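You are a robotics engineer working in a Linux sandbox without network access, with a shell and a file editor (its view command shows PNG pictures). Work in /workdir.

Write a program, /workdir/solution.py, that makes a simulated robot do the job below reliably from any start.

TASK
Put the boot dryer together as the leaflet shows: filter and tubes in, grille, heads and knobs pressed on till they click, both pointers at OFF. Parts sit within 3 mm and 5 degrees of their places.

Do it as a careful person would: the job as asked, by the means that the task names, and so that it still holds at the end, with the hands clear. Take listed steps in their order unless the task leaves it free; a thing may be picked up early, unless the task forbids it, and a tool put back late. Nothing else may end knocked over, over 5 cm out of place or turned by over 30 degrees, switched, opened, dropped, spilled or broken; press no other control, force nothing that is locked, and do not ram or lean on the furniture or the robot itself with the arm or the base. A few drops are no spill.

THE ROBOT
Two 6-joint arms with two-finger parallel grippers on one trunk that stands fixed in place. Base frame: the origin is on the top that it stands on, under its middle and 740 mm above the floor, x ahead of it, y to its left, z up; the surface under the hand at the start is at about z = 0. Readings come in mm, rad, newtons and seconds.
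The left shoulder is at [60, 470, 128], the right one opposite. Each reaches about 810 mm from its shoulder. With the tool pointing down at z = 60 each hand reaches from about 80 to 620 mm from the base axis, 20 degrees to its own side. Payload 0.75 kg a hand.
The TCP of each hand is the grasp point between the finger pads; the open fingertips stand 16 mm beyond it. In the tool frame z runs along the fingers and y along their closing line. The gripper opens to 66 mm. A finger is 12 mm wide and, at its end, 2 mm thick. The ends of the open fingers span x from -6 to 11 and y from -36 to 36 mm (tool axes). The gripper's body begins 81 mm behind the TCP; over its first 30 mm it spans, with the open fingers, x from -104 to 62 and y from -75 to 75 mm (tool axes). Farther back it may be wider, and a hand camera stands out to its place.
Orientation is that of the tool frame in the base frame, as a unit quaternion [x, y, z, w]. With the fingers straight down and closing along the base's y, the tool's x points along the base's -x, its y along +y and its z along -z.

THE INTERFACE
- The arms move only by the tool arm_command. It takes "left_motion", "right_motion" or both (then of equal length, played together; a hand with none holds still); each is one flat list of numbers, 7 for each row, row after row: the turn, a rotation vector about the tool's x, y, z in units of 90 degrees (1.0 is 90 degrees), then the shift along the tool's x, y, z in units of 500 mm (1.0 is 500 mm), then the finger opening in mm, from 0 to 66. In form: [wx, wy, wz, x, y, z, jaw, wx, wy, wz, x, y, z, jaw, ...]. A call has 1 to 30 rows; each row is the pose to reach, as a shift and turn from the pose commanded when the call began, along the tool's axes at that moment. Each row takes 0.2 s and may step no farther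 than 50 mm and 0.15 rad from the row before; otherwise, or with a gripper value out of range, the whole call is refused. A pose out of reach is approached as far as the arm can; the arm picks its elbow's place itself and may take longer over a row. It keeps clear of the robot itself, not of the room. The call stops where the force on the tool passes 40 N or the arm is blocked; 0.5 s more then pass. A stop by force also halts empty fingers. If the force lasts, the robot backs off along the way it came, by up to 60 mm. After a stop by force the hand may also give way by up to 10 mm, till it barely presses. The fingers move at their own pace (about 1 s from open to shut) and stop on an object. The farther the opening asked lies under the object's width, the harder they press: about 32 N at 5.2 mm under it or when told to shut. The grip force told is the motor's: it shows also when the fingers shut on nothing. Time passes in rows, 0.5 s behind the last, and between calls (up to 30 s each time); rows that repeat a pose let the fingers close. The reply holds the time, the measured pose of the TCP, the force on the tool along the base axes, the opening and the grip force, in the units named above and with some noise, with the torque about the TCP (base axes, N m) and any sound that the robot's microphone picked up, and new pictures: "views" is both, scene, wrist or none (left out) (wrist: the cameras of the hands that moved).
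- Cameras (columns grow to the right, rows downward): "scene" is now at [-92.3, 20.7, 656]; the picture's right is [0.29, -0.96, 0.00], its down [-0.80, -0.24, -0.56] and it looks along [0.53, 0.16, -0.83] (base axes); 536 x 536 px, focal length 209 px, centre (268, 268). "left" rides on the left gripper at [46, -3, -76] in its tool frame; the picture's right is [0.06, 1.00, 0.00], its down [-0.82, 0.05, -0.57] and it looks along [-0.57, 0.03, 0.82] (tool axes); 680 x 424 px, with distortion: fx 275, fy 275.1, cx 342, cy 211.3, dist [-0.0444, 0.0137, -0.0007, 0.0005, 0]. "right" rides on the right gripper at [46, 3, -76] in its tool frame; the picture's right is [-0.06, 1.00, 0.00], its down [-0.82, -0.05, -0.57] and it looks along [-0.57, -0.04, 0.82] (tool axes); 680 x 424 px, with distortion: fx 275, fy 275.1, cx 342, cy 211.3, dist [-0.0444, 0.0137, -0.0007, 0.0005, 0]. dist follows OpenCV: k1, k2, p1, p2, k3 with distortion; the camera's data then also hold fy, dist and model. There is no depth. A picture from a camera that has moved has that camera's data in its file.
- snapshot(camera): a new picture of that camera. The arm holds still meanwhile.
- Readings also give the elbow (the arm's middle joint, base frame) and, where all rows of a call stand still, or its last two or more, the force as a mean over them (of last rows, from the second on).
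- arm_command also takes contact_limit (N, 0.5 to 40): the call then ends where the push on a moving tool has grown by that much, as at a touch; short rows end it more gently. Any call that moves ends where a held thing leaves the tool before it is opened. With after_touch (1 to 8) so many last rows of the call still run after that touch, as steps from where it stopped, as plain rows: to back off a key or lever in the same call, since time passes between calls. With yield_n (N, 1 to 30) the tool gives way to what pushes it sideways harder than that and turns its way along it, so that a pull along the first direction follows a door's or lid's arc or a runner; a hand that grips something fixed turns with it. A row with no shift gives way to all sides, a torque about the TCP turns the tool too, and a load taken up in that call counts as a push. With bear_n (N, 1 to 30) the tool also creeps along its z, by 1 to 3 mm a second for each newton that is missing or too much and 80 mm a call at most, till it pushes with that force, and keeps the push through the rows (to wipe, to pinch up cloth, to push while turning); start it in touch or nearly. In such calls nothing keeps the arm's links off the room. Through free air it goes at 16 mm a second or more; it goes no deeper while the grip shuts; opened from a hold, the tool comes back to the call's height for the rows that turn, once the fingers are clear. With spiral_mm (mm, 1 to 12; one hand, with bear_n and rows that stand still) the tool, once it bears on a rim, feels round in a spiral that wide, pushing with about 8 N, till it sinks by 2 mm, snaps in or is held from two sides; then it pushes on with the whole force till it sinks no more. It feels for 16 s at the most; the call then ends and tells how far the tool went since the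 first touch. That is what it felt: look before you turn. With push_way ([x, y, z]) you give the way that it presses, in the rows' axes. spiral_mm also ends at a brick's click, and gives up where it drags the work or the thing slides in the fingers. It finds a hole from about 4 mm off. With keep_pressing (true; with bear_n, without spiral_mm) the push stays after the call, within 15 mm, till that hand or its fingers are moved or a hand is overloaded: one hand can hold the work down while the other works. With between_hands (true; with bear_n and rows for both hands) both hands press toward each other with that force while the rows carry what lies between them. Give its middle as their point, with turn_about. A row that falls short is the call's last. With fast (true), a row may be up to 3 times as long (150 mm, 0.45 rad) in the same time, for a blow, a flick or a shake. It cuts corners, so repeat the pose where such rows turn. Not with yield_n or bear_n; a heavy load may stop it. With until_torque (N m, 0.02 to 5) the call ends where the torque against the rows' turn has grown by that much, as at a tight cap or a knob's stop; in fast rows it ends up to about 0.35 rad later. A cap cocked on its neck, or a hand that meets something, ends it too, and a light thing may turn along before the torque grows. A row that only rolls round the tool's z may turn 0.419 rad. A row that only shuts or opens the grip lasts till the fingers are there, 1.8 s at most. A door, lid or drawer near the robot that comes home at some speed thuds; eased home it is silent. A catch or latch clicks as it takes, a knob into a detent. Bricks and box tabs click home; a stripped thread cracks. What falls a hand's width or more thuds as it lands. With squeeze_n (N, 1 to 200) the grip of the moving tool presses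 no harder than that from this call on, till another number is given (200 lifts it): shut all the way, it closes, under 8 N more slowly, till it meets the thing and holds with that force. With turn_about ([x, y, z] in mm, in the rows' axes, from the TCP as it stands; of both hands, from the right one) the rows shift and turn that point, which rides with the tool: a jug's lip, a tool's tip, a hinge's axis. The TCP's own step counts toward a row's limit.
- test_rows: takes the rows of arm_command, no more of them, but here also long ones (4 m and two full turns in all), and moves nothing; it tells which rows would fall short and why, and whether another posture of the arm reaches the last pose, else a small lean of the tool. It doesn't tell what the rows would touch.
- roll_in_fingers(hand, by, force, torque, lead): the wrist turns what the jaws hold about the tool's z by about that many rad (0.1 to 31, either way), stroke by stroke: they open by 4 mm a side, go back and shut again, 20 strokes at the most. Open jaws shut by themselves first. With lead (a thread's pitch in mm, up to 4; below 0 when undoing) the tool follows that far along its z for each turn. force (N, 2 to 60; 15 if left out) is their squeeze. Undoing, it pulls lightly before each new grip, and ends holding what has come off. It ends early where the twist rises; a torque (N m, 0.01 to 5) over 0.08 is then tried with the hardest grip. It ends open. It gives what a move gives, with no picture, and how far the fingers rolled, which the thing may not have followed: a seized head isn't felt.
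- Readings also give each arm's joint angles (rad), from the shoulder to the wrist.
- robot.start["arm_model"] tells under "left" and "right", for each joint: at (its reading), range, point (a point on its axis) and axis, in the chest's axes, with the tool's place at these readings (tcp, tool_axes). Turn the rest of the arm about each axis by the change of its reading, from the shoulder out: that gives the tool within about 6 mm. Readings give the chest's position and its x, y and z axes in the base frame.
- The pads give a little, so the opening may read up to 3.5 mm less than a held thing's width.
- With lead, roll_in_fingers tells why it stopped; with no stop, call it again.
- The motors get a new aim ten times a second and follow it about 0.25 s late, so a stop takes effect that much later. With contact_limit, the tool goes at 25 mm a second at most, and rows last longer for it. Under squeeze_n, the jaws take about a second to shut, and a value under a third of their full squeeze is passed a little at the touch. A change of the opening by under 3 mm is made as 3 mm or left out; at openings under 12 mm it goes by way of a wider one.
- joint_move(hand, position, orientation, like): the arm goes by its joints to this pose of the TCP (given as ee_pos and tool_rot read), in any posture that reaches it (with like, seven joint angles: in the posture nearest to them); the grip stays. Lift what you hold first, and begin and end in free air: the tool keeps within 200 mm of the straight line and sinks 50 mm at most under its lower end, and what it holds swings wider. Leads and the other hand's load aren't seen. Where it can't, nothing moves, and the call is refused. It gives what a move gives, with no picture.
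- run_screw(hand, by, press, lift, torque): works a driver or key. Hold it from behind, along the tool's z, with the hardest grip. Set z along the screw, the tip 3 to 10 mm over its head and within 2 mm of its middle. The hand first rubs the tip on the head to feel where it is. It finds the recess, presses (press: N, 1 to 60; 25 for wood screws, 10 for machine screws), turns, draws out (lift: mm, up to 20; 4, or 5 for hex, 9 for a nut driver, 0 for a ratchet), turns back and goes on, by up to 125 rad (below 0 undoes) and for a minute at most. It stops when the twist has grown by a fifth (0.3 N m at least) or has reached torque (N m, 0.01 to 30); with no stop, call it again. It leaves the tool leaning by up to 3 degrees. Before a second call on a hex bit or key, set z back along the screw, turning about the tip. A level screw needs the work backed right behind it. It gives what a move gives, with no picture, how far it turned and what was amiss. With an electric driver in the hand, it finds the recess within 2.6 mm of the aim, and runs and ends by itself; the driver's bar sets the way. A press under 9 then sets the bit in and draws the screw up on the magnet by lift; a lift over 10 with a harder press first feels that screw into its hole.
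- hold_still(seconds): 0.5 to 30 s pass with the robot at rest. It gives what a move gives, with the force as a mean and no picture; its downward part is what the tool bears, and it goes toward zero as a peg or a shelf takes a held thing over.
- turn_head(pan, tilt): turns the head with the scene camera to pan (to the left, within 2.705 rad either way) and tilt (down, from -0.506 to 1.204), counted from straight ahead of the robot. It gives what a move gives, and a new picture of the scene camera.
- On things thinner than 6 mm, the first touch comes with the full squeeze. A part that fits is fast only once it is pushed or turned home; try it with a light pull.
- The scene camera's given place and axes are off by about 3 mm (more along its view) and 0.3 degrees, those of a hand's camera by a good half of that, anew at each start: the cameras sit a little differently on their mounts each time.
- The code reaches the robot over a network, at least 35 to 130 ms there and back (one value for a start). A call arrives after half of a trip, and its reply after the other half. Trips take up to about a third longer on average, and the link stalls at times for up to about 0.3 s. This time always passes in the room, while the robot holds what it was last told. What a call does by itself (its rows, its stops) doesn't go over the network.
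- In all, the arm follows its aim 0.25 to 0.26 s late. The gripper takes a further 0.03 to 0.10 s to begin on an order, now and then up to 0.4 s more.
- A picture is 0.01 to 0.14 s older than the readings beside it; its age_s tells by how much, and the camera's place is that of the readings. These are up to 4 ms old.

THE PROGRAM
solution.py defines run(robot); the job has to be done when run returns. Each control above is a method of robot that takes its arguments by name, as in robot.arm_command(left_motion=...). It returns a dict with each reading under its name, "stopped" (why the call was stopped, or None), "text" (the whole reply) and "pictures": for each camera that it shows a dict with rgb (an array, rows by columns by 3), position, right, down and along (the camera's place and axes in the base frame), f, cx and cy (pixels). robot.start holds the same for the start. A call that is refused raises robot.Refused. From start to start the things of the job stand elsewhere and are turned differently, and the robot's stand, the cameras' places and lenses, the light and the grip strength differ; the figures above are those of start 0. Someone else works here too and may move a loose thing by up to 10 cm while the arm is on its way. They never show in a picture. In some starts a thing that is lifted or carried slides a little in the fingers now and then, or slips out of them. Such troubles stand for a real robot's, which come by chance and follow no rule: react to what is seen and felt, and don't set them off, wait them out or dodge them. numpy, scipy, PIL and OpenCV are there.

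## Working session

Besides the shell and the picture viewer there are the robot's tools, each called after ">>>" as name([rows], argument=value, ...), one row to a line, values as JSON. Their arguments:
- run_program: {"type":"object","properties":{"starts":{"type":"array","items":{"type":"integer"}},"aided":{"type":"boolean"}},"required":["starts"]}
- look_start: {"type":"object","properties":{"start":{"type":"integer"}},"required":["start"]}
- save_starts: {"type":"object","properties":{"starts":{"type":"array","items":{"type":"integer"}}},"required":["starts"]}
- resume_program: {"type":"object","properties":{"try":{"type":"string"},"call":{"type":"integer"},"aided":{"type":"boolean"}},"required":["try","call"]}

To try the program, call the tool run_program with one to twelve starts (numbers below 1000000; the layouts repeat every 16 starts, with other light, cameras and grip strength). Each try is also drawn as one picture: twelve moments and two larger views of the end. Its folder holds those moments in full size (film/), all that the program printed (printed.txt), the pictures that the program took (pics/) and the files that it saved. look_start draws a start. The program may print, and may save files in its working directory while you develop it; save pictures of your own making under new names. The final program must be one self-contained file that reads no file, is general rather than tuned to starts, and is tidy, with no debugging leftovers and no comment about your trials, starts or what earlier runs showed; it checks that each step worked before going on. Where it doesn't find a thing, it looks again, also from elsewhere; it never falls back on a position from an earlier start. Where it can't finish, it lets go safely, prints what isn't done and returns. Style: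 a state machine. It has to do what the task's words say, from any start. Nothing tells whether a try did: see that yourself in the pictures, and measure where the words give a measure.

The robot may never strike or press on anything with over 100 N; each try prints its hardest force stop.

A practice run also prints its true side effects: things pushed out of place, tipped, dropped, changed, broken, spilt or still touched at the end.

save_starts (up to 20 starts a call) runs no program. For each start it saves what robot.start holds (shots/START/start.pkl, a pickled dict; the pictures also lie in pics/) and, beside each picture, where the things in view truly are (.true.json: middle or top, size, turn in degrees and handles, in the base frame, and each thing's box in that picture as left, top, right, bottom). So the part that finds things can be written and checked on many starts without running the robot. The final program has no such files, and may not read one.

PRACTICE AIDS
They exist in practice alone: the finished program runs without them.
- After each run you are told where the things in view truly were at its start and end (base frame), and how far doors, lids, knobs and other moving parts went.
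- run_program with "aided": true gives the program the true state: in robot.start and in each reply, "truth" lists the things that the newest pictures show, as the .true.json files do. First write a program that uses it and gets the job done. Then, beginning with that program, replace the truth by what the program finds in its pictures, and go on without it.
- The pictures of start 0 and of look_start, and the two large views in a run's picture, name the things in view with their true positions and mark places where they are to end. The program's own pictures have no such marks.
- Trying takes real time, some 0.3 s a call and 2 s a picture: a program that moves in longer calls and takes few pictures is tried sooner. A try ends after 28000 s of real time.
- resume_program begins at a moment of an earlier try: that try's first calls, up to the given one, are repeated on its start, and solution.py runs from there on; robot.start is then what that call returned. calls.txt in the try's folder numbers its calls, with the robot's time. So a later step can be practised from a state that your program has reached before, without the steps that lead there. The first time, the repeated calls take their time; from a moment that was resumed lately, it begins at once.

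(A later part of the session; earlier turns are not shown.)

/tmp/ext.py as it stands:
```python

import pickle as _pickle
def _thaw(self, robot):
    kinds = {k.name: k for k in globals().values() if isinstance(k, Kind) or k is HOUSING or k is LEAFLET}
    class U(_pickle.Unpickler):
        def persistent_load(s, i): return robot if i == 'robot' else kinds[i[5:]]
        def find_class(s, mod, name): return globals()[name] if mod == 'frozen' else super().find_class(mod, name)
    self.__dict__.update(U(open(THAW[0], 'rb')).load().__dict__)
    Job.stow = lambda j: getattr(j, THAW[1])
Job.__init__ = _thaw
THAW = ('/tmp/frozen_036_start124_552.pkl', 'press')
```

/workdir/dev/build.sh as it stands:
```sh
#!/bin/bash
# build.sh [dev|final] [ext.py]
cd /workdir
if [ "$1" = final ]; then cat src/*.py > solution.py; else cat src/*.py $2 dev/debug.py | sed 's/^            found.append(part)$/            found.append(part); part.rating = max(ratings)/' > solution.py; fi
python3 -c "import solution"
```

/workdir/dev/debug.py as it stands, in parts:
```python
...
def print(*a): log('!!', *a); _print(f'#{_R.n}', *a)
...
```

>>> run_program(starts=[474,475,476,477,478,479,480,481,485,487,488,492])

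```text
start 474: the program ran to its end; ended at 905 s after 620 calls; force stops 0; side effects: none; picture: runs/057_start474/film.png
truly, at the start (base frame, mm): dryer base middle [361.0, 88.0, 44.0], turned -91.0 degrees; air filter middle [44.0, 193.0, 11.0], turned 8.0 degrees; boot tube middle [287.0, 490.0, 83.0], turned 126.0 degrees; boot tube middle [431.0, 310.0, 83.0], turned 124.0 degrees; glove tube middle [333.0, 415.0, 55.0], turned -91.0 degrees; glove tube middle [206.0, 264.0, 55.0], turned -89.0 degrees; filter grille middle [195.0, 85.0, 14.0], turned -93.0 degrees; heat knob middle [185.0, -43.0, 11.0], turned -52.0 degrees; timer knob middle [277.0, -158.0, 11.0], turned -28.0 degrees; boot head middle [107.0, 108.0, 25.0], turned -142.0 degrees; boot head middle [214.0, 357.0, 25.0], turned 176.0 degrees; glove head middle [245.0, -269.0, 23.0], turned -48.0 degrees; glove head middle [117.0, -21.0, 23.0], turned -156.0 degrees; leaflet middle [587.0, 140.0, 133.0], turned -92.0 degrees
truly, at the end (base frame, mm): dryer base middle [361.0, 88.0, 44.0], turned -91.0 degrees; air filter middle [325.0, 89.0, 77.0], turned 49.0 degrees; boot tube middle [408.0, 147.0, 149.0], turned 72.0 degrees; boot tube middle [405.0, 27.0, 149.0], turned 114.0 degrees; glove tube middle [364.0, -36.0, 121.0], turned 136.0 degrees; glove tube middle [369.0, 212.0, 121.0], turned -83.0 degrees; filter grille middle [325.0, 89.0, 80.0], turned -88.0 degrees; heat knob middle [317.0, 157.0, 77.0], turned -91.0 degrees; timer knob middle [314.0, 21.0, 77.0], turned -91.0 degrees; boot head middle [408.0, 147.0, 240.0], turned -100.0 degrees; boot head middle [405.0, 27.0, 240.0], turned 47.0 degrees; glove head middle [364.0, -36.0, 183.0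], turned -79.0 degrees; glove head middle [369.0, 212.0, 183.0], turned -119.0 degrees
The boot dryer is put together.

start 475: the program ran to its end; ended at 891 s after 612 calls; force stops 0; side effects: none; picture: runs/057_start475/film.png
truly, at the start (base frame, mm): dryer base middle [435.0, 41.0, 44.0], turned -100.0 degrees; air filter middle [257.0, 196.0, 11.0], turned -16.0 degrees; boot tube middle [486.0, 402.0, 83.0], turned -114.0 degrees; boot tube middle [397.0, 272.0, 83.0], turned -14.0 degrees; glove tube middle [332.0, 343.0, 55.0], turned -9.0 degrees; glove tube middle [268.0, 310.0, 55.0], turned -44.0 degrees; filter grille middle [264.0, 108.0, 14.0], turned -76.0 degrees; heat knob middle [272.0, -133.0, 11.0], turned -27.0 degrees; timer knob middle [171.0, -140.0, 11.0], turned 95.0 degrees; boot head middle [164.0, 160.0, 25.0], turned -172.0 degrees; boot head middle [88.0, 272.0, 25.0], turned -77.0 degrees; glove head middle [127.0, -63.0, 23.0], turned -115.0 degrees; glove head middle [197.0, -31.0, 23.0], turned -84.0 degrees; leaflet middle [669.0, 61.0, 133.0], turned -89.0 degrees
truly, at the end (base frame, mm): dryer base middle [435.0, 41.0, 44.0], turned -100.0 degrees; air filter middle [399.0, 47.0, 77.0], turned -42.0 degrees; boot tube middle [489.0, 92.0, 149.0], turned -140.0 degrees; boot tube middle [468.0, -26.0, 149.0], turned 74.0 degrees; glove tube middle [418.0, -82.0, 121.0], turned 49.0 degrees; glove tube middle [461.0, 162.0, 121.0], turned -74.0 degrees; filter grille middle [399.0, 47.0, 80.0], turned -66.0 degrees; heat knob middle [401.0, 116.0, 77.0], turned -100.0 degrees; timer knob middle [378.0, -18.0, 77.0], turned -100.0 degrees; boot head middle [468.0, -26.0, 240.0],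 turned 171.0 degrees; boot head middle [489.0, 92.0, 240.0], turned -129.0 degrees; glove head middle [418.0, -82.0, 183.0], turned -120.0 degrees; glove head middle [461.0, 162.0, 183.0], turned -28.0 degrees
The boot dryer is put together.

start 476: the program ran to its end; ended at 832 s after 575 calls; force stops 0; side effects: none; picture: runs/057_start476/film.png
truly, at the start (base frame, mm): dryer base middle [403.0, 96.0, 44.0], turned -95.0 degrees; air filter middle [240.0, 314.0, 11.0], turned -125.0 degrees; boot tube middle [353.0, 488.0, 83.0], turned 89.0 degrees; boot tube middle [363.0, 372.0, 83.0], turned 179.0 degrees; glove tube middle [249.0, 434.0, 55.0], turned 59.0 degrees; glove tube middle [395.0, 303.0, 55.0], turned -60.0 degrees; filter grille middle [221.0, 23.0, 14.0], turned -174.0 degrees; heat knob middle [254.0, -57.0, 11.0], turned -79.0 degrees; timer knob middle [201.0, -166.0, 11.0], turned -8.0 degrees; boot head middle [159.0, 192.0, 25.0], turned -106.0 degrees; boot head middle [165.0, 367.0, 25.0], turned 157.0 degrees; glove head middle [291.0, -165.0, 23.0], turned -143.0 degrees; glove head middle [118.0, -1.0, 23.0], turned 138.0 degrees
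truly, at the end (base frame, mm): dryer base middle [403.0, 96.0, 44.0], turned -95.0 degrees; air filter middle [367.0, 100.0, 77.0], turned -136.0 degrees; boot tube middle [453.0, 152.0, 149.0], turned 40.0 degrees; boot tube middle [443.0, 32.0, 149.0], turned 156.0 degrees; glove tube middle [419.0, 219.0, 121.0], turned -36.0 degrees; glove tube middle [398.0, -28.0, 121.0], turned 42.0 degrees; filter grille middle [367.0, 99.0, 80.0], turned -149.0 degrees; heat knob middle [363.0, 168.0, 77.0], turned -95.0 degrees; timer knob middle [352.0, 32.0, 77.0], turned -94.0 degrees; boot head middle [453.0, 152.0, 240.0], turned -33.0 degrees; boot head middle [443.0, 33.0, 240.0], turned -71.0 degrees; glove head middle [398.0, -28.0, 183.0], turned -180.0 degrees; glove head middle [419.0, 219.0, 183.0], turned -173.0 degrees
The boot dryer is put together.

start 477: the program ran to its end; ended at 990 s after 659 calls; force stops 0; side effects: none; picture: runs/057_start477/film.png
truly, at the start (base frame, mm): dryer base middle [431.0, 14.0, 44.0], turned -89.0 degrees; air filter middle [199.0, 273.0, 11.0], turned -50.0 degrees; boot tube middle [429.0, 462.0, 83.0], turned -173.0 degrees; boot tube middle [422.0, 335.0, 83.0], turned -27.0 degrees; glove tube middle [291.0, 298.0, 55.0], turned -25.0 degrees; glove tube middle [455.0, 231.0, 55.0], turned -130.0 degrees; filter grille middle [181.0, 90.0, 14.0], turned -15.0 degrees; heat knob middle [216.0, -137.0, 11.0], turned 64.0 degrees; timer knob middle [285.0, -102.0, 11.0], turned -114.0 degrees; boot head middle [283.0, 102.0, 25.0], turned 77.0 degrees; boot head middle [221.0, 374.0, 25.0], turned -83.0 degrees; glove head middle [227.0, -246.0, 23.0], turned -126.0 degrees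; glove head middle [285.0, -19.0, 23.0], turned -126.0 degrees; leaflet middle [664.0, -4.0, 133.0], turned -90.0 degrees
truly, at the end (base frame, mm): dryer base middle [431.0, 14.0, 44.0], turned -89.0 degrees; air filter middle [396.0, 13.0, 77.0], turned -127.0 degrees; boot tube middle [477.0, -44.0, 149.0], turned -105.0 degrees; boot tube middle [475.0, 75.0, 149.0], turned -46.0 degrees; glove tube middle [439.0, -109.0, 121.0], turned -154.0 degrees; glove tube middle [434.0, 138.0, 121.0], turned 117.0 degrees; filter grille middle [395.0, 14.0, 80.0], turned -44.0 degrees; heat knob middle [384.0, 81.0, 77.0], turned -90.0 degrees; timer knob middle [387.0, -55.0, 77.0], turned -89.0 degrees; boot head middle [477.0, -44.0, 240.0], turned 72.0 degrees; boot head middle [475.0, 75.0, 240.0], turned 151.0 degrees; glove head middle [439.0, -109.0, 183.0], turned -143.0 degrees; glove head middle [434.0, 138.0, 184.0], turned -142.0 degrees
take: the timer knob isn't where it was
The boot dryer is put together.

start 478: the program ran to its end; ended at 850 s after 587 calls; force stops 0; side effects: none; picture: runs/057_start478/film.png
truly, at the start (base frame, mm): dryer base middle [400.0, 113.0, 44.0], turned -91.0 degrees; air filter middle [146.0, 269.0, 11.0], turned -97.0 degrees; boot tube middle [339.0, 413.0, 83.0], turned 56.0 degrees; boot tube middle [449.0, 338.0, 83.0], turned 1.0 degrees; glove tube middle [271.0, 383.0, 55.0], turned 73.0 degrees; glove tube middle [227.0, 198.0, 55.0], turned 58.0 degrees; filter grille middle [256.0, 80.0, 14.0], turned 88.0 degrees; heat knob middle [98.0, -40.0, 11.0], turned 77.0 degrees; timer knob middle [165.0, -117.0, 11.0], turned -167.0 degrees; boot head middle [78.0, 184.0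, 25.0], turned -8.0 degrees; boot head middle [35.0, 273.0, 25.0], turned -93.0 degrees; glove head middle [214.0, -53.0, 23.0], turned 14.0 degrees; glove head middle [124.0, 84.0, 23.0], turned -157.0 degrees
truly, at the end (base frame, mm): dryer base middle [400.0, 113.0, 44.0], turned -91.0 degrees; boot tube middle [443.0, 52.0, 149.0], turned 38.0 degrees; boot tube middle [447.0, 172.0, 149.0], turned -31.0 degrees; glove tube middle [408.0, 237.0, 121.0], turned 1.0 degrees; glove tube middle [403.0, -11.0, 121.0], turned 69.0 degrees; filter grille middle [364.0, 114.0, 80.0], turned 57.0 degrees; heat knob middle [355.0, 182.0, 77.0], turned -91.0 degrees; timer knob middle [353.0, 46.0, 77.0], turned -91.0 degrees; boot head middle [443.0, 52.0, 240.0], turned 129.0 degrees; boot head middle [447.0, 172.0, 240.0], turned 92.0 degrees; glove head middle [408.0, 237.0, 183.0], turned 53.0 degrees; glove head middle [403.0, -11.0, 183.0], turned 149.0 degrees
The boot dryer is put together.

start 479: the program ran to its end; ended at 1036 s after 663 calls; force stops 0; side effects: none; picture: runs/057_start479/film.png
truly, at the start (base frame, mm): dryer base middle [412.0, 18.0, 44.0], turned -90.0 degrees; air filter middle [317.0, 239.0, 11.0], turned -54.0 degrees; boot tube middle [469.0, 414.0, 83.0], turned -72.0 degrees; boot tube middle [470.0, 285.0, 83.0], turned 84.0 degrees; glove tube middle [310.0, 327.0, 55.0], turned 49.0 degrees; glove tube middle [408.0, 250.0, 55.0], turned -84.0 degrees; filter grille middle [261.0, 33.0, 14.0], turned -78.0 degrees; heat knob middle [122.0, 28.0, 11.0], turned 43.0 degrees; timer knob middle [187.0, -72.0, 11.0], turned 17.0 degrees; boot head middle [201.0, 144.0, 25.0], turned -74.0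 degrees; boot head middle [73.0, 276.0, 25.0], turned -114.0 degrees; glove head middle [79.0, -169.0, 23.0], turned 164.0 degrees; glove head middle [263.0, -63.0, 23.0], turned -139.0 degrees; leaflet middle [652.0, 142.0, 133.0], turned -87.0 degrees
truly, at the end (base frame, mm): dryer base middle [412.0, 18.0, 44.0], turned -90.0 degrees; air filter middle [376.0, 18.0, 77.0], turned 167.0 degrees; boot tube middle [457.0, -43.0, 149.0], turned 7.0 degrees; boot tube middle [457.0, 78.0, 149.0], turned 65.0 degrees; glove tube middle [416.0, -106.0, 121.0], turned -80.0 degrees; glove tube middle [417.0, 142.0, 121.0], turned -120.0 degrees; filter grille middle [376.0, 18.0, 80.0], turned -97.0 degrees; heat knob middle [366.0, 86.0, 77.0], turned -90.0 degrees; timer knob middle [366.0, -50.0, 77.0], turned -91.0 degrees; boot head middle [457.0, -43.0, 240.0], turned -127.0 degrees; boot head middle [457.0, 78.0, 240.0], turned 36.0 degrees; glove head middle [416.0, -106.0, 183.0], turned 121.0 degrees; glove head middle [417.0, 142.0, 183.0], turned -157.0 degrees
The boot dryer is put together.

start 480: the program ran to its end; ended at 1065 s after 690 calls; force stops 0; side effects: none; picture: runs/057_start480/film.png
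truly, at the start (base frame, mm): dryer base middle [438.0, 13.0, 44.0], turned -92.0 degrees; air filter middle [209.0, 228.0, 11.0], turned 125.0 degrees; boot tube middle [352.0, 393.0, 83.0], turned 51.0 degrees; boot tube middle [412.0, 269.0, 83.0], turned 98.0 degrees; glove tube middle [326.0, 319.0, 55.0], turned -92.0 degrees; glove tube middle [293.0, 238.0, 55.0], turned -90.0 degrees; filter grille middle [257.0, -7.0, 14.0], turned -120.0 degrees; heat knob middle [304.0, -85.0, 11.0], turned 12.0 degrees; timer knob middle [272.0, -186.0, 11.0], turned -135.0 degrees; boot head middle [211.0, 138.0, 25.0], turned -123.0 degrees; boot head middle [271.0, 396.0, 25.0], turned 120.0 degrees; glove head middle [86.0, -184.0, 23.0], turned 52.0 degrees; glove head middle [125.0, -52.0, 23.0], turned 101.0 degrees; leaflet middle [655.0, 50.0, 133.0], turned -92.0 degrees
truly, at the end (base frame, mm): dryer base middle [438.0, 13.0, 44.0], turned -92.0 degrees; air filter middle [401.0, 15.0, 77.0], turned 93.0 degrees; boot tube middle [485.0, 71.0, 149.0], turned 14.0 degrees; boot tube middle [480.0, -49.0, 149.0], turned -165.0 degrees; glove tube middle [448.0, 136.0, 121.0], turned 174.0 degrees; glove tube middle [438.0, -111.0, 121.0], turned 136.0 degrees; filter grille middle [402.0, 14.0, 80.0], turned -140.0 degrees; heat knob middle [395.0, 83.0, 77.0], turned -92.0 degrees; timer knob middle [389.0, -53.0, 77.0], turned -91.0 degrees; boot head middle [480.0, -49.0, 240.0], turned -142.0 degrees; boot head middle [485.0, 71.0, 240.0], turned -164.0 degrees; glove head middle [438.0, -111.0, 183.0], turned 49.0 degrees; glove head middle [448.0, 136.0, 183.0], turned 143.0 degrees
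The boot dryer is put together.

start 481: the program ran to its end; ended at 852 s after 591 calls; force stops 0; side effects: none; picture: runs/057_start481/film.png
truly, at the start (base frame, mm): dryer base middle [260.0, 55.0, 44.0], turned -135.0 degrees; air filter middle [266.0, 369.0, 11.0], turned -117.0 degrees; boot tube middle [366.0, 536.0, 83.0], turned 61.0 degrees; boot tube middle [461.0, 244.0, 83.0], turned 43.0 degrees; glove tube middle [417.0, 341.0, 55.0], turned 66.0 degrees; glove tube middle [365.0, 308.0, 55.0], turned -159.0 degrees; filter grille middle [114.0, 152.0, 14.0], turned -44.0 degrees; heat knob middle [-31.0, 212.0, 11.0], turned -61.0 degrees; timer knob middle [-78.0, 147.0, 11.0], turned -2.0 degrees; boot head middle [185.0, 308.0, 25.0], turned -52.0 degrees; boot head middle [246.0, 496.0, 25.0], turned -4.0 degrees; glove head middle [-59.0, -147.0, 23.0], turned 107.0 degrees; glove head middle [51.0, 252.0, 23.0], turned 26.0 degrees; leaflet middle [531.0, -461.0, 133.0], turned 45.0 degrees
truly, at the end (base frame, mm): dryer base middle [260.0, 55.0, 44.0], turned -135.0 degrees; air filter middle [236.0, 80.0, 77.0], turned 108.0 degrees; boot tube middle [335.0, 65.0, 149.0], turned 5.0 degrees; boot tube middle [249.0, -19.0, 149.0], turned 3.0 degrees; glove tube middle [176.0, -36.0, 121.0], turned 14.0 degrees; glove tube middle [352.0, 139.0, 121.0], turned 150.0 degrees; filter grille middle [235.0, 81.0, 80.0], turned -23.0 degrees; heat knob middle [276.0, 136.0, 77.0], turned -137.0 degrees; timer knob middle [180.0, 40.0, 77.0], turned -136.0 degrees; boot head middle [335.0, 65.0, 240.0], turned -176.0 degrees; boot head middle [249.0, -19.0, 240.0], turned 161.0 degrees; glove head middle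 [176.0, -35.0, 184.0], turned 45.0 degrees; glove head middle [352.0, 139.0, 183.0], turned 179.0 degrees; leaflet middle [531.0, -461.0, 133.0], turned 45.0 degrees
The boot dryer is put together.

start 485: the program ran to its end; ended at 897 s after 639 calls; force stops 0; side effects: none; picture: runs/057_start485/film.png
truly, at the start (base frame, mm): dryer base middle [407.0, 2.0, 44.0], turned 92.0 degrees; air filter middle [194.0, 235.0, 11.0], turned -54.0 degrees; boot tube middle [217.0, 364.0, 83.0], turned 97.0 degrees; boot tube middle [406.0, 273.0, 83.0], turned 121.0 degrees; glove tube middle [259.0, 282.0, 55.0], turned 87.0 degrees; glove tube middle [223.0, 150.0, 55.0], turned 145.0 degrees; filter grille middle [241.0, 43.0, 14.0], turned 14.0 degrees; heat knob middle [167.0, -105.0, 11.0], turned -76.0 degrees; timer knob middle [234.0, -127.0, 11.0], turned -162.0 degrees; boot head middle [144.0, -26.0, 25.0], turned -56.0 degrees; boot head middle [101.0, 256.0, 25.0], turned -42.0 degrees; glove head middle [116.0, -216.0, 23.0], turned 177.0 degrees; glove head middle [235.0, -66.0, 23.0], turned 10.0 degrees; leaflet middle [622.0, -57.0, 133.0], turned -88.0 degrees
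truly, at the end (base frame, mm): dryer base middle [407.0, 2.0, 44.0], turned 92.0 degrees; boot tube middle [360.0, 60.0, 149.0], turned 81.0 degrees; boot tube middle [365.0, -60.0, 149.0], turned 82.0 degrees; glove tube middle [398.0, 126.0, 121.0], turned -28.0 degrees; glove tube middle [407.0, -123.0, 121.0], turned 121.0 degrees; filter grille middle [443.0, 3.0, 80.0], turned 10.0 degrees; heat knob middle [456.0, -64.0, 77.0], turned 91.0 degrees; timer knob middle [451.0, 72.0, 77.0], turned 92.0 degrees; boot head middle [365.0, -60.0, 240.0], turned -61.0 degrees; boot head middle [360.0, 60.0, 240.0], turned 110.0 degrees; glove head middle [407.0, -123.0, 183.0], turned -179.0 degrees; glove head middle [398.0, 125.0, 183.0], turned 5.0 degrees
The boot dryer is put together.

start 487: the program ran to its end; ended at 812 s after 595 calls; force stops 0; side effects: none; picture: runs/057_start487/film.png
truly, at the start (base frame, mm): dryer base middle [253.0, 66.0, 44.0], turned -128.0 degrees; air filter middle [294.0, 334.0, 11.0], turned 39.0 degrees; boot tube middle [543.0, 462.0, 83.0], turned 177.0 degrees; boot tube middle [422.0, 223.0, 83.0], turned -154.0 degrees; glove tube middle [357.0, 264.0, 55.0], turned 74.0 degrees; glove tube middle [363.0, 371.0, 55.0], turned 85.0 degrees; filter grille middle [130.0, 242.0, 14.0], turned -138.0 degrees; heat knob middle [32.0, 93.0, 11.0], turned -176.0 degrees; timer knob middle [-25.0, 202.0, 11.0], turned 143.0 degrees; boot head middle [189.0, 297.0, 25.0], turned -124.0 degrees; boot head middle [350.0, 492.0, 25.0], turned -144.0 degrees; glove head middle [-95.0, 146.0, 23.0], turned -128.0 degrees; glove head middle [52.0, 182.0, 23.0], turned -133.0 degrees; leaflet middle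 [531.0, -461.0, 133.0], turned 45.0 degrees
truly, at the end (base frame, mm): dryer base middle [253.0, 66.0, 44.0], turned -128.0 degrees; air filter middle [224.0, 89.0, 77.0], turned -30.0 degrees; boot tube middle [252.0, -8.0, 149.0], turned 108.0 degrees; boot tube middle [325.0, 87.0, 149.0], turned -175.0 degrees; glove tube middle [181.0, -35.0, 121.0], turned 28.0 degrees; glove tube middle [332.0, 162.0, 121.0], turned 58.0 degrees; filter grille middle [224.0, 88.0, 80.0], turned -61.0 degrees; heat knob middle [258.0, 148.0, 77.0], turned -127.0 degrees; timer knob middle [175.0, 41.0, 77.0], turned -128.0 degrees; boot head middle [252.0, -8.0, 240.0], turned -13.0 degrees; boot head middle [325.0, 87.0, 240.0], turned 161.0 degrees; glove head middle [181.0, -35.0, 183.0], turned -76.0 degrees; glove head middle [332.0, 162.0, 183.0], turned -81.0 degrees; leaflet middle [531.0, -461.0, 133.0], turned 45.0 degrees
The boot dryer is put together.

start 488: the program ran to its end; ended at 1001 s after 688 calls; force stops 0; side effects: none; picture: runs/057_start488/film.png
truly, at the start (base frame, mm): dryer base middle [372.0, 100.0, 44.0], turned -82.0 degrees; air filter middle [63.0, 226.0, 11.0], turned -128.0 degrees; boot tube middle [258.0, 341.0, 20.0], turned -145.0 degrees; boot tube middle [433.0, 339.0, 83.0], turned 18.0 degrees; glove tube middle [324.0, 438.0, 16.0], turned -67.0 degrees; glove tube middle [364.0, 355.0, 55.0], turned -80.0 degrees; filter grille middle [81.0, 70.0, 14.0], turned -91.0 degrees; heat knob middle [121.0, -49.0, 11.0], turned -71.0 degrees; timer knob middle [215.0, -61.0, 11.0], turned 21.0 degrees; boot head middle [212.0, 236.0, 25.0], turned -80.0 degrees; boot head middle [215.0,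 316.0, 25.0], turned -2.0 degrees; glove head middle [215.0, -221.0, 23.0], turned -143.0 degrees; glove head middle [201.0, 136.0, 23.0], turned 172.0 degrees
truly, at the end (base frame, mm): dryer base middle [372.0, 100.0, 44.0], turned -82.0 degrees; air filter middle [337.0, 95.0, 77.0], turned -162.0 degrees; boot tube middle [425.0, 46.0, 149.0], turned -107.0 degrees; boot tube middle [409.0, 165.0, 149.0], turned -4.0 degrees; glove tube middle [394.0, -22.0, 121.0], turned -68.0 degrees; glove tube middle [361.0, 224.0, 121.0], turned -92.0 degrees; filter grille middle [337.0, 95.0, 80.0], turned -54.0 degrees; heat knob middle [318.0, 161.0, 77.0], turned -82.0 degrees; timer knob middle [336.0, 26.0, 77.0], turned -83.0 degrees; boot head middle [425.0, 46.0, 240.0], turned -164.0 degrees; boot head middle [410.0, 165.0, 240.0], turned 93.0 degrees; glove head middle [394.0, -22.0, 184.0], turned -153.0 degrees; glove head middle [361.0, 224.0, 183.0], turned -177.0 degrees
The boot dryer is put together.

start 492: the program ran to its end; ended at 1078 s after 745 calls; force stops 1, the hardest at 40 N; side effects: none; picture: runs/057_start492/film.png
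truly, at the start (base frame, mm): dryer base middle [403.0, 96.0, 44.0], turned -95.0 degrees; air filter middle [240.0, 314.0, 11.0], turned -125.0 degrees; boot tube middle [353.0, 488.0, 83.0], turned 89.0 degrees; boot tube middle [363.0, 372.0, 83.0], turned 179.0 degrees; glove tube middle [249.0, 434.0, 55.0], turned 59.0 degrees; glove tube middle [395.0, 303.0, 55.0], turned -60.0 degrees; filter grille middle [221.0, 23.0, 14.0], turned -174.0 degrees; heat knob middle [254.0, -57.0, 11.0], turned -79.0 degrees; timer knob middle [201.0, -166.0, 11.0], turned -8.0 degrees; boot head middle [159.0, 192.0, 25.0], turned -106.0 degrees; boot head middle [165.0, 367.0, 25.0], turned 157.0 degrees; glove head middle [291.0, -165.0, 23.0], turned -143.0 degrees; glove head middle [118.0, -1.0, 23.0], turned 138.0 degrees; leaflet middle [626.0, 99.0, 133.0], turned -91.0 degrees
truly, at the end (base frame, mm): dryer base middle [403.0, 96.0, 44.0], turned -95.0 degrees; boot tube middle [443.0, 33.0, 149.0], turned 44.0 degrees; boot tube middle [453.0, 152.0, 149.0], turned 152.0 degrees; glove tube middle [398.0, -27.0, 121.0], turned -86.0 degrees; glove tube middle [419.0, 219.0, 121.0], turned 170.0 degrees; filter grille middle [367.0, 99.0, 80.0], turned -148.0 degrees; heat knob middle [363.0, 168.0, 77.0], turned -93.0 degrees; timer knob middle [351.0, 32.0, 77.0], turned -95.0 degrees; boot head middle [453.0, 152.0, 240.0], turned 68.0 degrees; boot head middle [443.0, 33.0, 240.0], turned -70.0 degrees; glove head middle [398.0, -27.0, 183.0], turned -106.0 degrees; glove head middle [419.0, 219.0, 183.0], turned -173.0 degrees
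approach: the boot head isn't where it was
press: the fingers are empty
tamp: the left arm was stopped: stopped in row 2 (left hand): the force on the tool passed its limit at 40 N (the readings are from after the stop); the commanded pose is now the measured one
The boot dryer is put together.
```

```bash
cd /workdir; grep -n -i "stop\|snap\b\|pop\|thud" runs/057_start492/calls.txt | grep -v snapshot | cut -c1-220 | head -30; head -5 runs/057_start492/calls.txt | cut -c1-250; wc -l runs/057_start492/calls.txt; ls runs/057_start492/pics | wc -l; ls runs/057_start492/pics | tail -5
```

```text
1 3.8 s arm_command
2 6.7 s arm_command
3 6.7 s snapshot
4 18.4 s arm_command
5 18.4 s snapshot
745 runs/057_start492/calls.txt
294
787_right.png
790_left.json
790_left.png
792_left.json
792_left.png
```

```bash
cd /workdir && ls runs/057_start492/pics/*.png | sed 's/.*\///' | tail -48 | tr '\n' ' '; echo; sed -n '600,745p' runs/057_start492/calls.txt | awk '{printf "%s:%s:%s ", $1,$2,substr($4,1,4)}'; cat dev/mont.py
```

```text
500_scene.png 502_right.png 508_right.png 510_right.png 513_right.png 541_right.png 544_scene.png 546_left.png 551_scene.png 552_scene.png 555_left.png 557_left.png 560_left.png 562_left.png 564_left.png 569_right.png 572_right.png 574_right.png 576_right.png 578_right.png 583_left.png 584_scene.png 586_left.png 593_left.png 596_left.png 599_left.png 628_left.png 647_left.png 668_left.png 687_scene.png 689_left.png 690_scene.png 691_left.png 710_left.png 731_left.png 734_scene.png 737_left.png 738_scene.png 740_left.png 749_left.png 752_left.png 755_left.png 780_left.png 782_scene.png 784_left.png 787_right.png 790_left.png 792_left.png 
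600:867.7:arm_ 601:869.9:arm_ 602:870.0:snap 603:871.2:arm_ 604:872.2:arm_ 605:873.2:arm_ 606:874.2:arm_ 607:875.2:arm_ 608:876.1:arm_ 609:877.1:arm_ 610:878.3:arm_ 611:879.3:arm_ 612:880.3:arm_ 613:881.3:arm_ 614:882.3:arm_ 615:883.3:arm_ 616:884.3:arm_ 617:885.9:arm_ 618:887.3:arm_ 619:888.5:arm_ 620:889.7:arm_ 621:892.8:arm_ 622:892.9:snap 623:894.9:arm_ 624:896.1:arm_ 625:897.1:arm_ 626:898.1:arm_ 627:899.1:arm_ 628:900.1:arm_ 629:901.1:arm_ 630:902.1:arm_ 631:903.1:arm_ 632:904.1:arm_ 633:905.1:arm_ 634:906.1:arm_ 635:907.1:arm_ 636:908.1:arm_ 637:909.2:arm_ 638:910.2:arm_ 639:911.8:arm_ 640:917.0:arm_ 641:917.1:snap 642:922.9:arm_ 643:923.0:snap 644:923.2:snap 645:923.4:snap 646:925.2:arm_ 647:926.4:arm_ 648:927.4:arm_ 649:928.4:arm_ 650:929.4:arm_ 651:930.4:arm_ 652:931.4:arm_ 653:932.5:arm_ 654:933.4:arm_ 655:934.5:arm_ 656:935.4:arm_ 657:936.5:arm_ 658:937.6:arm_ 659:938.6:arm_ 660:939.6:arm_ 661:941.8:arm_ 662:943.1:arm_ 663:944.7:arm_ 664:944.8:snap 665:946.7:arm_ 666:947.9:arm_ 667:948.8:arm_ 668:949.8:arm_ 669:950.8:arm_ 670:951.8:arm_ 671:952.9:arm_ 672:953.8:arm_ 673:954.8:arm_ 674:955.8:arm_ 675:956.8:arm_ 676:957.8:arm_ 677:958.8:arm_ 678:959.8:arm_ 679:960.8:arm_ 680:961.8:arm_ 681:962.8:arm_ 682:965.2:arm_ 683:966.4:arm_ 684:968.0:arm_ 685:968.1:snap 686:973.5:arm_ 687:973.6:snap 688:980.5:arm_ 689:983.3:arm_ 690:983.4:snap 691:983.6:snap 692:985.0:arm_ 693:985.1:snap 694:986.2:arm_ 695:987.2:arm_ 696:988.4:arm_ 697:989.2:arm_ 698:990.0:arm_ 699:990.8:arm_ 700:992.3:arm_ 701:993.7:arm_ 702:993.8:snap 703:1001.3:arm_ 704:1004.9:arm_ 705:1005.0:snap 706:1006.8:arm_ 707:1007.8:arm_ 708:1007.9:snap 709:1009.2:arm_ 710:1010.2:arm_ 711:1011.2:arm_ 712:1012.2:arm_ 713:1013.2:arm_ 714:1014.2:arm_ 715:1015.2:arm_ 716:1016.2:arm_ 717:1017.4:arm_ 718:1018.6:arm_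 719:1019.6:arm_ 720:1020.8:arm_ 721:1022.0:arm_ 722:1023.0:arm_ 723:1024.2:arm_ 724:1025.2:arm_ 725:1026.4:arm_ 726:1028.2:arm_ 727:1029.2:arm_ 728:1030.2:arm_ 729:1031.8:arm_ 730:1033.7:arm_ 731:1035.5:arm_ 732:1035.5:snap 733:1042.3:arm_ 734:1042.4:snap 735:1046.7:arm_ 736:1046.8:snap 737:1051.4:arm_ 738:1057.4:arm_ 739:1057.5:snap 740:1064.2:arm_ 741:1068.8:arm_ 742:1068.9:snap 743:1071.5:arm_ 744:1071.6:snap 745:1077.8:arm_ import sys, cv2, numpy as np
# usage: mont.py out cols scale rot files...
out, cols, sc, rot = sys.argv[1], int(sys.argv[2]), float(sys.argv[3]), int(sys.argv[4])
ims = []
for f in sys.argv[5:]:
    crop = None
    if ':' in f:
        f, c = f.split(':'); crop = [int(v) for v in c.split(',')]
    im = cv2.imread(f)
    if crop: im = im[crop[1]:crop[3], crop[0]:crop[2]]
    if rot: im = im[::-1, ::-1]
    im = cv2.resize(im, None, fx=sc, fy=sc, interpolation=cv2.INTER_CUBIC if sc > 1 else cv2.INTER_AREA)
    cv2.putText(im, f.split('/')[-1][:-4], (3, 12), 0, 0.45, (255, 0, 255), 1)
    ims.append(im)
H = max(i.shape[0] for i in ims); W = max(i.shape[1] for i in ims)
rows = -(-len(ims) // cols); M = np.zeros((rows * H, cols * W, 3), np.uint8)
for k, i in enumerate(ims): M[k // cols * H:k // cols * H + i.shape[0], k % cols * W:k % cols * W + i.shape[1]] = i
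cv2.imwrite(out, M)
```

```bash
cd /workdir/runs/057_start492/pics && python3 /workdir/dev/mont.py /tmp/a.png 3 0.75 1 593_left.png 596_left.png 599_left.png 628_left.png 647_left.png 668_left.png 687_scene.png:140,100,400,300 689_left.png 691_left.png 710_left.png 731_left.png 737_left.png; sed -n '555,602p' ../calls.txt | awk '{printf "%s:%s:%s ", $1,$2,substr($4,1,4)}'
```

```text
555:822.0:snap 556:823.2:arm_ 557:824.2:arm_ 558:825.2:arm_ 559:826.2:arm_ 560:827.2:arm_ 561:828.2:arm_ 562:829.2:arm_ 563:830.2:arm_ 564:831.2:arm_ 565:832.2:arm_ 566:833.2:arm_ 567:834.2:arm_ 568:835.2:arm_ 569:836.2:arm_ 570:837.2:arm_ 571:838.2:arm_ 572:839.2:arm_ 573:840.2:arm_ 574:841.2:arm_ 575:842.2:arm_ 576:843.3:arm_ 577:844.3:arm_ 578:845.3:arm_ 579:846.3:arm_ 580:847.3:arm_ 581:848.3:arm_ 582:850.3:arm_ 583:850.4:snap 584:851.7:arm_ 585:852.7:arm_ 586:853.7:arm_ 587:854.7:arm_ 588:855.7:arm_ 589:856.7:arm_ 590:857.7:arm_ 591:858.6:arm_ 592:859.6:arm_ 593:860.6:arm_ 594:861.6:arm_ 595:862.6:arm_ 596:863.6:arm_ 597:864.7:arm_ 598:865.7:arm_ 599:866.7:arm_ 600:867.7:arm_ 601:869.9:arm_ 602:870.0:snap 
```

View /tmp/a.png

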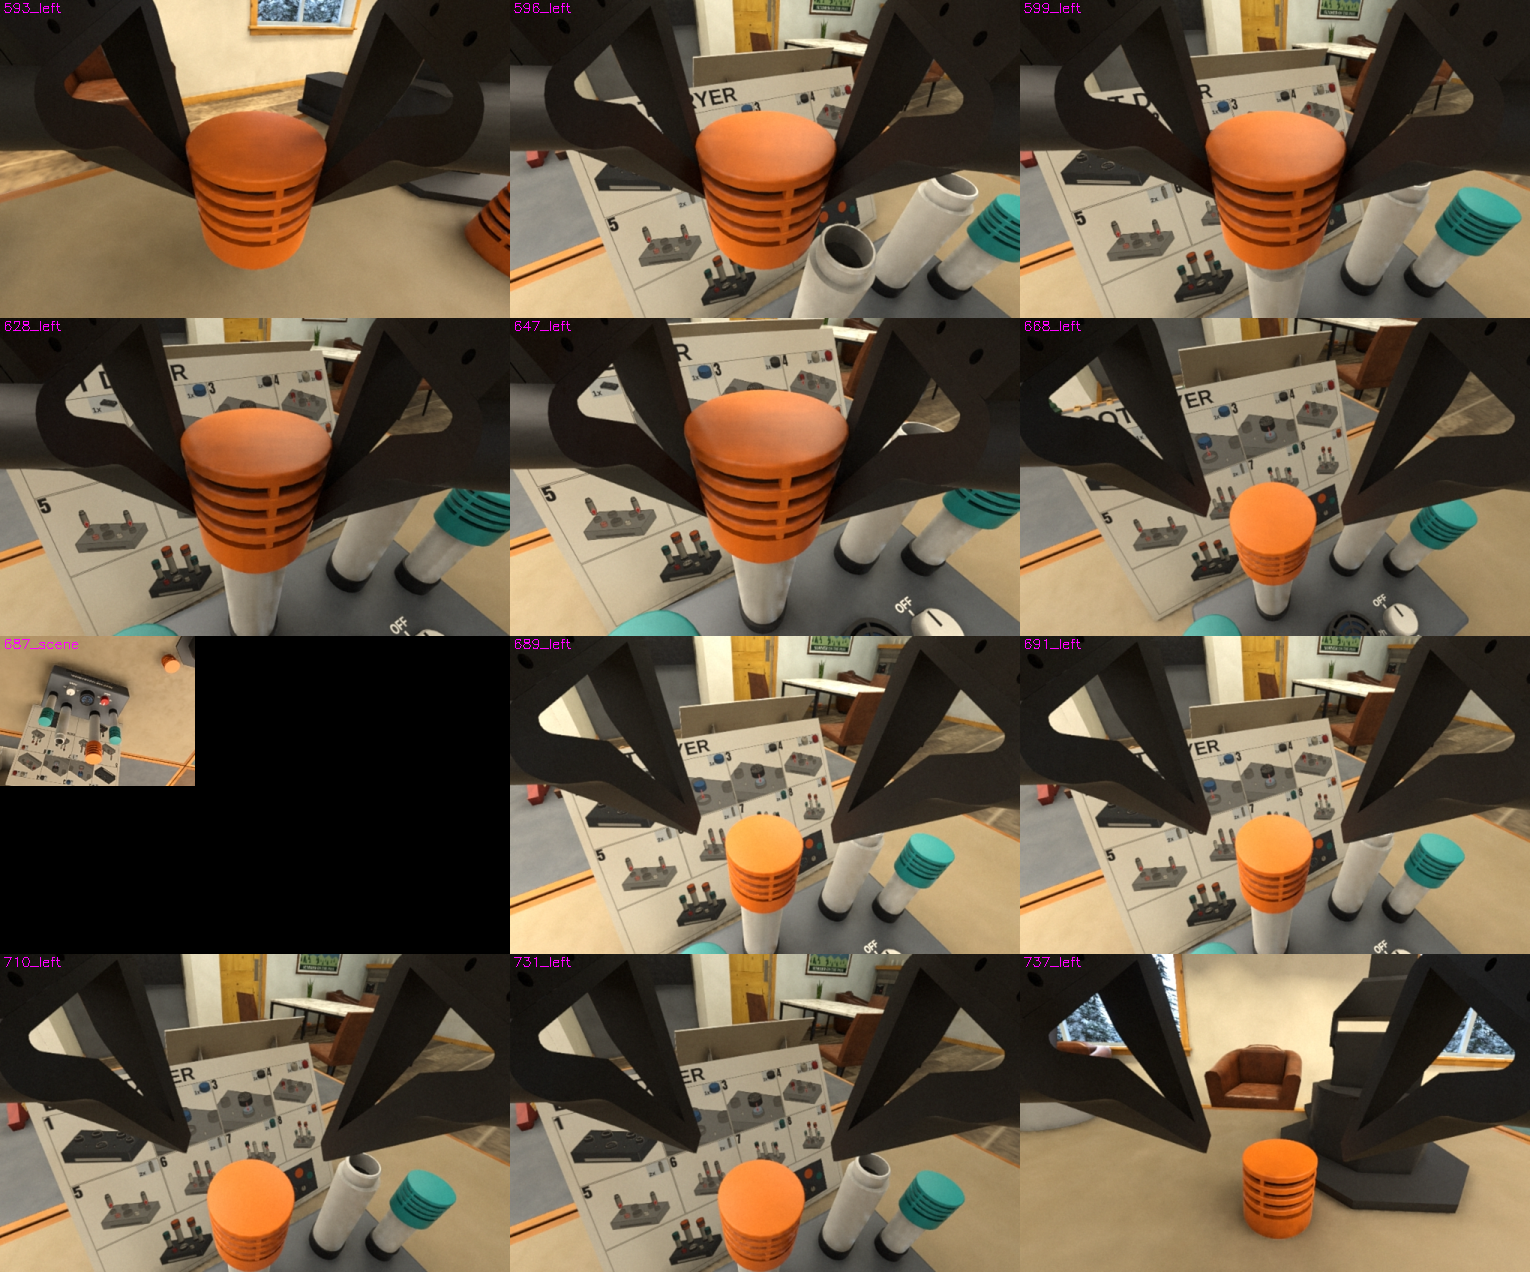

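```bash
cd /workdir && dev/build.sh dev && echo ok
```

```text
ok
```

>>> run_program(starts=[492])

```text
start 492: the program ran to its end; ended at 936 s after 612 calls; force stops 0; side effects: none; picture: runs/058_start492/film.png
truly, at the start (base frame, mm): dryer base middle [403.0, 96.0, 44.0], turned -95.0 degrees; air filter middle [240.0, 314.0, 11.0], turned -125.0 degrees; boot tube middle [353.0, 488.0, 83.0], turned 89.0 degrees; boot tube middle [363.0, 372.0, 83.0], turned 179.0 degrees; glove tube middle [249.0, 434.0, 55.0], turned 59.0 degrees; glove tube middle [395.0, 303.0, 55.0], turned -60.0 degrees; filter grille middle [221.0, 23.0, 14.0], turned -174.0 degrees; heat knob middle [254.0, -57.0, 11.0], turned -79.0 degrees; timer knob middle [201.0, -166.0, 11.0], turned -8.0 degrees; boot head middle [159.0, 192.0, 25.0], turned -106.0 degrees; boot head middle [165.0, 367.0, 25.0], turned 157.0 degrees; glove head middle [291.0, -165.0, 23.0], turned -143.0 degrees; glove head middle [118.0, -1.0, 23.0], turned 138.0 degrees; leaflet middle [626.0, 99.0, 133.0], turned -91.0 degrees
truly, at the end (base frame, mm): dryer base middle [403.0, 96.0, 44.0], turned -95.0 degrees; boot tube middle [443.0, 33.0, 149.0], turned 43.0 degrees; boot tube middle [453.0, 152.0, 149.0], turned 156.0 degrees; glove tube middle [397.0, -28.0, 121.0], turned -87.0 degrees; glove tube middle [418.0, 219.0, 121.0], turned 84.0 degrees; filter grille middle [367.0, 99.0, 80.0], turned -148.0 degrees; heat knob middle [363.0, 168.0, 77.0], turned -93.0 degrees; timer knob middle [351.0, 32.0, 77.0], turned -95.0 degrees; boot head middle [453.0, 152.0, 240.0], turned -32.0 degrees; boot head middle [443.0, 33.0, 240.0], turned -70.0 degrees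; glove head middle [397.0, -28.0, 183.0], turned -106.0 degrees; glove head middle [418.0, 219.0, 183.0], turned 97.0 degrees
#25 take: the air filter isn't where it was
#612 The boot dryer is put together.
calls 612 cpu 70
```

```bash
cd /workdir && grep -n "APPROACH left boot head" runs/058_start492/trace.txt | head; awk '/APPROACH left boot head/{f=1} f' runs/058_start492/trace.txt | cut -c1-180 | head -75; cat dev/clicks.py | head -30
```

```text
573:#510 t=775.0 cpu=64 APPROACH left boot head@[155.6 197.2  25. ] lean 0 yaw 0.0 tilt 20 aside=False
622:#554 t=832.8 cpu=66 APPROACH left boot head@[164.9 371.2  25. ] lean 0 yaw 0.0 tilt 37 aside=False
#510 t=775.0 cpu=64 APPROACH left boot head@[155.6 197.2  25. ] lean 0 yaw 0.0 tilt 20 aside=False
   #512 fit boot head: m=0.98 n=139 s=0.54 d=[ 0.2  0.9 -0.8] [-0.1  0.1 -0. ]
   #513 fit-scene dryer base: m=0.93 n=278 s=0.56 d=[-1.2  0.2 -0. ] [-0.  -0.   0.2]
#513 t=781.7 cpu=64 TAKE
   #515 fit boot head: m=0.99 n=139 s=0.49 d=[ 0.5 -0.1  0.1] [-0.  -0.1 -0. ]
   settled [-0.3 -0.6 -0.7] [ 0.1 -0.2  0.1] #517
   settled [ 0.1  0.7 -0.4] [ 0.3  0.1 -0.1] #519
#520 t=789.4 cpu=64 LIFT
   #522 fit boot head: m=0.96 n=81 s=0.48 d=[-0.5 -1.2  0.7] [-0.2 -0.1 -0. ]
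   #522 fit boot head: m=0.96 n=81 s=0.48 d=[-0.5 -1.2  0.7] [-0.2 -0.1 -0. ]
   pads in part [ 0.6  1.3 26.2] gap 52.8 boot head@[153.3 199.1  69.2] lean 0 yaw -0.3 
#522 t=790.8 cpu=64 CARRY
   #525 fit boot head: m=0.88 n=81 s=0.45 d=[-0.2  0.1  0.1] [0.6 0.6 0. ]
   #525 fit boot head: m=0.83 n=81 s=0.45 d=[-0.2  0.1  0.1] [0.7 0.7 0. ]
   pads in part [ 0.5  1.5 26.1] gap 52.8 boot head@[477.3 201.  279.8] lean 1 yaw 73.0 
   #525 fit boot tube: m=0.88 n=318 s=0.56 d=[0.2 0.3 0.5] [-0.  -0.1  0. ]
   CHECK True boot tube@[450.6 159.8 148.9] lean 0 yaw -22.7 rel [-0.2  0.2  0.4] lean 0.1
#525 t=799.0 cpu=65 ALIGN
   #528 fit boot head: m=0.95 n=80 s=0.47 d=[0.1 0.1 0.1] [0. 0. 0.]
   #528 fit boot head: m=0.96 n=80 s=0.47 d=[0.1 0.1 0.1] [0. 0. 0.]
   pads in part [ 0.4  1.5 26. ] gap 52.8 boot head@[449.6 159.8 262.5] lean 0 yaw 73.6 
   #528 fit boot tube: m=1.00 n=80 s=0.55 d=[-0.8  0.6  0. ] [0.1 0.1 0.1]
   settled [ 0.1  0.8 -0.2] [ 0.2  0.1 -0. ] #530
#530 t=804.1 cpu=65 PRESS
   #531 push 0 h=15.1 off [0.2 1. ] F [ 4.  -2.   0.8] gap 52.8
   #532 push 0 h=11.6 off [0.7 0.8] F [ 6.6 -4.6  2.2] gap 52.8
   #533 push 0 h=9.4 off [1.2 0.9] F [ 4.2 -4.5  2.7] gap 52.8
   #534 push 0 h=9.1 off [1.2 1.4] F [ 5.5 -3.9  5.3] gap 52.8
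   #535 push 4 h=8.8 off [1.2 2. ] F [ 1.5 -2.5  1.3] gap 52.8
   #536 push 7 h=7.6 off [0.4 2.4] F [ 2.6 -3.   4.9] gap 52.8
   #537 push 6 h=7.6 off [-0.   2.9] F [ 2.2 -0.5  3.2] gap 52.8
   #538 push 9 h=7.6 off [-0.5  3.5] F [-0.8  1.4  2.8] gap 52.8
   #539 push 13 h=5.8 off [-1.4  4.4] F [-1.4  0.5  4.6] gap 52.8
   #540 push 11 h=5.5 off [-1.6  4.8] F [-1.8  1.7  4.9] gap 52.8
   #541 push 14 h=4.9 off [-1.6  4.8] F [ 0.8  0.3 10.7] gap 52.8
   #542 push 18 h=3.5 off [-1.1  4.1] F [ 0.5  0.6 11.5] gap 52.8
   #543 push 17 h=3.4 off [-0.6  3.6] F [ 2.6 -1.1 13.6] gap 52.8
   #544 push 20 h=2.9 off [-0.3  3.5] F [-0.6 -0.1 15.2] gap 52.8
   #545 t=819.1 arm_command {} | heard: snap
   #545 push 24 h=-0.7 off [-0.1  3.5] F [ 1.6 -2.1 17.6] gap 52.8
#545 t=819.1 cpu=65 STROKE
#551 t=827.4 cpu=65 VERIFY
   #552 fit dryer base: m=0.80 n=177 s=0.47 d=[0.1 0.3 0. ] [ 0.   0.  -0.1]
   #552 fit boot head: m=0.91 n=139 s=0.45 d=[-0.8 -1.  -0.9] [ 0.4 -0.2 -0. ]
   RESULT boot head@[451.  159.2 239.8] lean 0 yaw 73.3 rel [ 0.9 -0.6 -0.9] survey turn 96.0 
#552 t=827.4 cpu=65 SURVEY
   #554 fit-scene dryer base: m=0.93 n=283 s=0.58 d=[-1.3  0.1 -0. ] [-0.  -0.   0.2]
#554 t=832.8 cpu=66 CALIBRATE
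#554 t=832.8 cpu=66 CHOOSE
#554 t=832.8 cpu=66 APPROACH left boot head@[164.9 371.2  25. ] lean 0 yaw 0.0 tilt 37 aside=False
   #557 fit boot head: m=0.94 n=141 s=0.55 d=[-2.4  3.5 -0.7] [-0.1  0.1 -0. ]
   #558 fit-scene dryer base: m=0.93 n=283 s=0.58 d=[-1.3  0.  -0. ] [-0.  -0.   0.2]
#558 t=842.5 cpu=66 TAKE
   #560 fit boot head: m=0.91 n=140 s=0.47 d=[ 0.4 -0.   0.2] [ 0.  -0.1 -0. ]
   settled [ 0.3 -0.3 -0.4] [ 0.2 -0.2 -0.1] #562
   #564 t=848.4 arm_command {} | left hand out of reach, approached as far as the arm can: row 1 (row 1: the arm would meet the robot's body; short by 5.0 mm and 0.0 rad)
   #565 t=849.2 arm_command {} | left hand out of reach, approached as far as the arm can: row 1 (row 1: the arm would meet the robot's body; short by 5.0 mm and 0.0 rad)
   #566 t=850.0 arm_command {} | left hand out of reach, approached as far as the arm can: row 1 (row 1: the arm would meet the robot's body; short by 5.0 mm and 0.0 rad)
   settled [3.  0.3 4. ] [ 0.  0. -0.] #566
#567 t=851.5 cpu=66 LIFT
   #569 fit boot head: m=0.95 n=94 s=0.52 d=[0.4 0.4 0.4] [ 0.1  0.1 -0. ]
   #569 fit boot head: m=0.96 n=96 s=0.52 d=[0.8 0.4 0.6] [ 0.  -0.8 -0. ]
   pads in part [ 2.2 -0.3 32.5] gap 52.5 boot head@[162.5 376.5  69.8] lean 0 yaw 0.2 
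#569 t=852.9 cpu=66 CARRY
   #572 fit boot head: m=0.96 n=95 s=0.59 d=[ 0.3 -0.1  0.2] [ 0.  -0.8  0. ]
   #572 fit boot head: m=0.96 n=95 s=0.59 d=[ 0.3 -0.1  0.2] [ 0.  -0.8  0. ]
   pads in part [ 2.4 -0.2 32.2] gap 52.5 boot head@[401.4   6.7 278.9] lean 1 yaw 133.3 
   #572 fit boot tube: m=0.91 n=273 s=0.56 d=[-1.1  0.3  0.4] [-0.1  0.1  0. ]
   CHECK True boot tube@[440.2  40.5 148.9] lean 0 yaw -34.8 rel [-0.6 -0.6  0.3] lean 0.1
#572 t=863.9 cpu=67 ALIGN
   #575 fit boot head: m=0.95 n=94 s=0.54 d=[-0.   0.1  0. ] [ 0.1  0.  -0. ]
   #575 fit boot head: m=0.95 n=94 s=0.54 d=[-0.   0.1  0. ] [ 0.1  0.  -0. ]
   pads in part [ 2.3 -0.2 32.2] gap 52.5 boot head@[437.2  41.  267.5] lean 1 yaw 133.0 
   #575 fit boot tube: m=0.80 n=75 s=0.37 d=[ 0.3  0.7 -0. ] [ 0.1 -0.1  0. ]
   settled [-0.1 -0.3 -1.4] [ 0.1  0.1 -0.5] #579
import sys, glob, re
for d in sorted(glob.glob(f'/workdir/runs/{sys.argv[1]}*')):
    L = open(d + '/trace.txt').read().split('\n'); out = []; name = ''
    for i, l in enumerate(L):
        if 'APPROACH' in l: name = re.search(r'APPROACH (\w)\w+ (\w+ \w)', l).group(2) + re.search(r'tilt (\S+)', l).group(1)
        if 'heard: snap' in l:
            p = [x for x in L[max(0, i - 3):i] if ' push ' in x]
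            if p: q = re.search(r'push (\d+) h=(\S+) .* F \[(.*)\]', p[-1]); out.append(f'{name}:{q.group(1)}/{float(q.group(3).split()[2]):.0f}@{q.group(2)}')
    print(d[-7:], *out)
```

```bash
cd /workdir && cat > solution.py <<'E'
def run(robot):
    print(robot.start["text"][-700:])
    r = robot.snapshot(camera="left")
    print(r["text"][-300:])
    for o in r.get("truth", []):
        if "boot" in o["name"]:
            print(o["name"], o["centre"], o["yaw"], o["tilt"])
E
```

```text
(no output)
```

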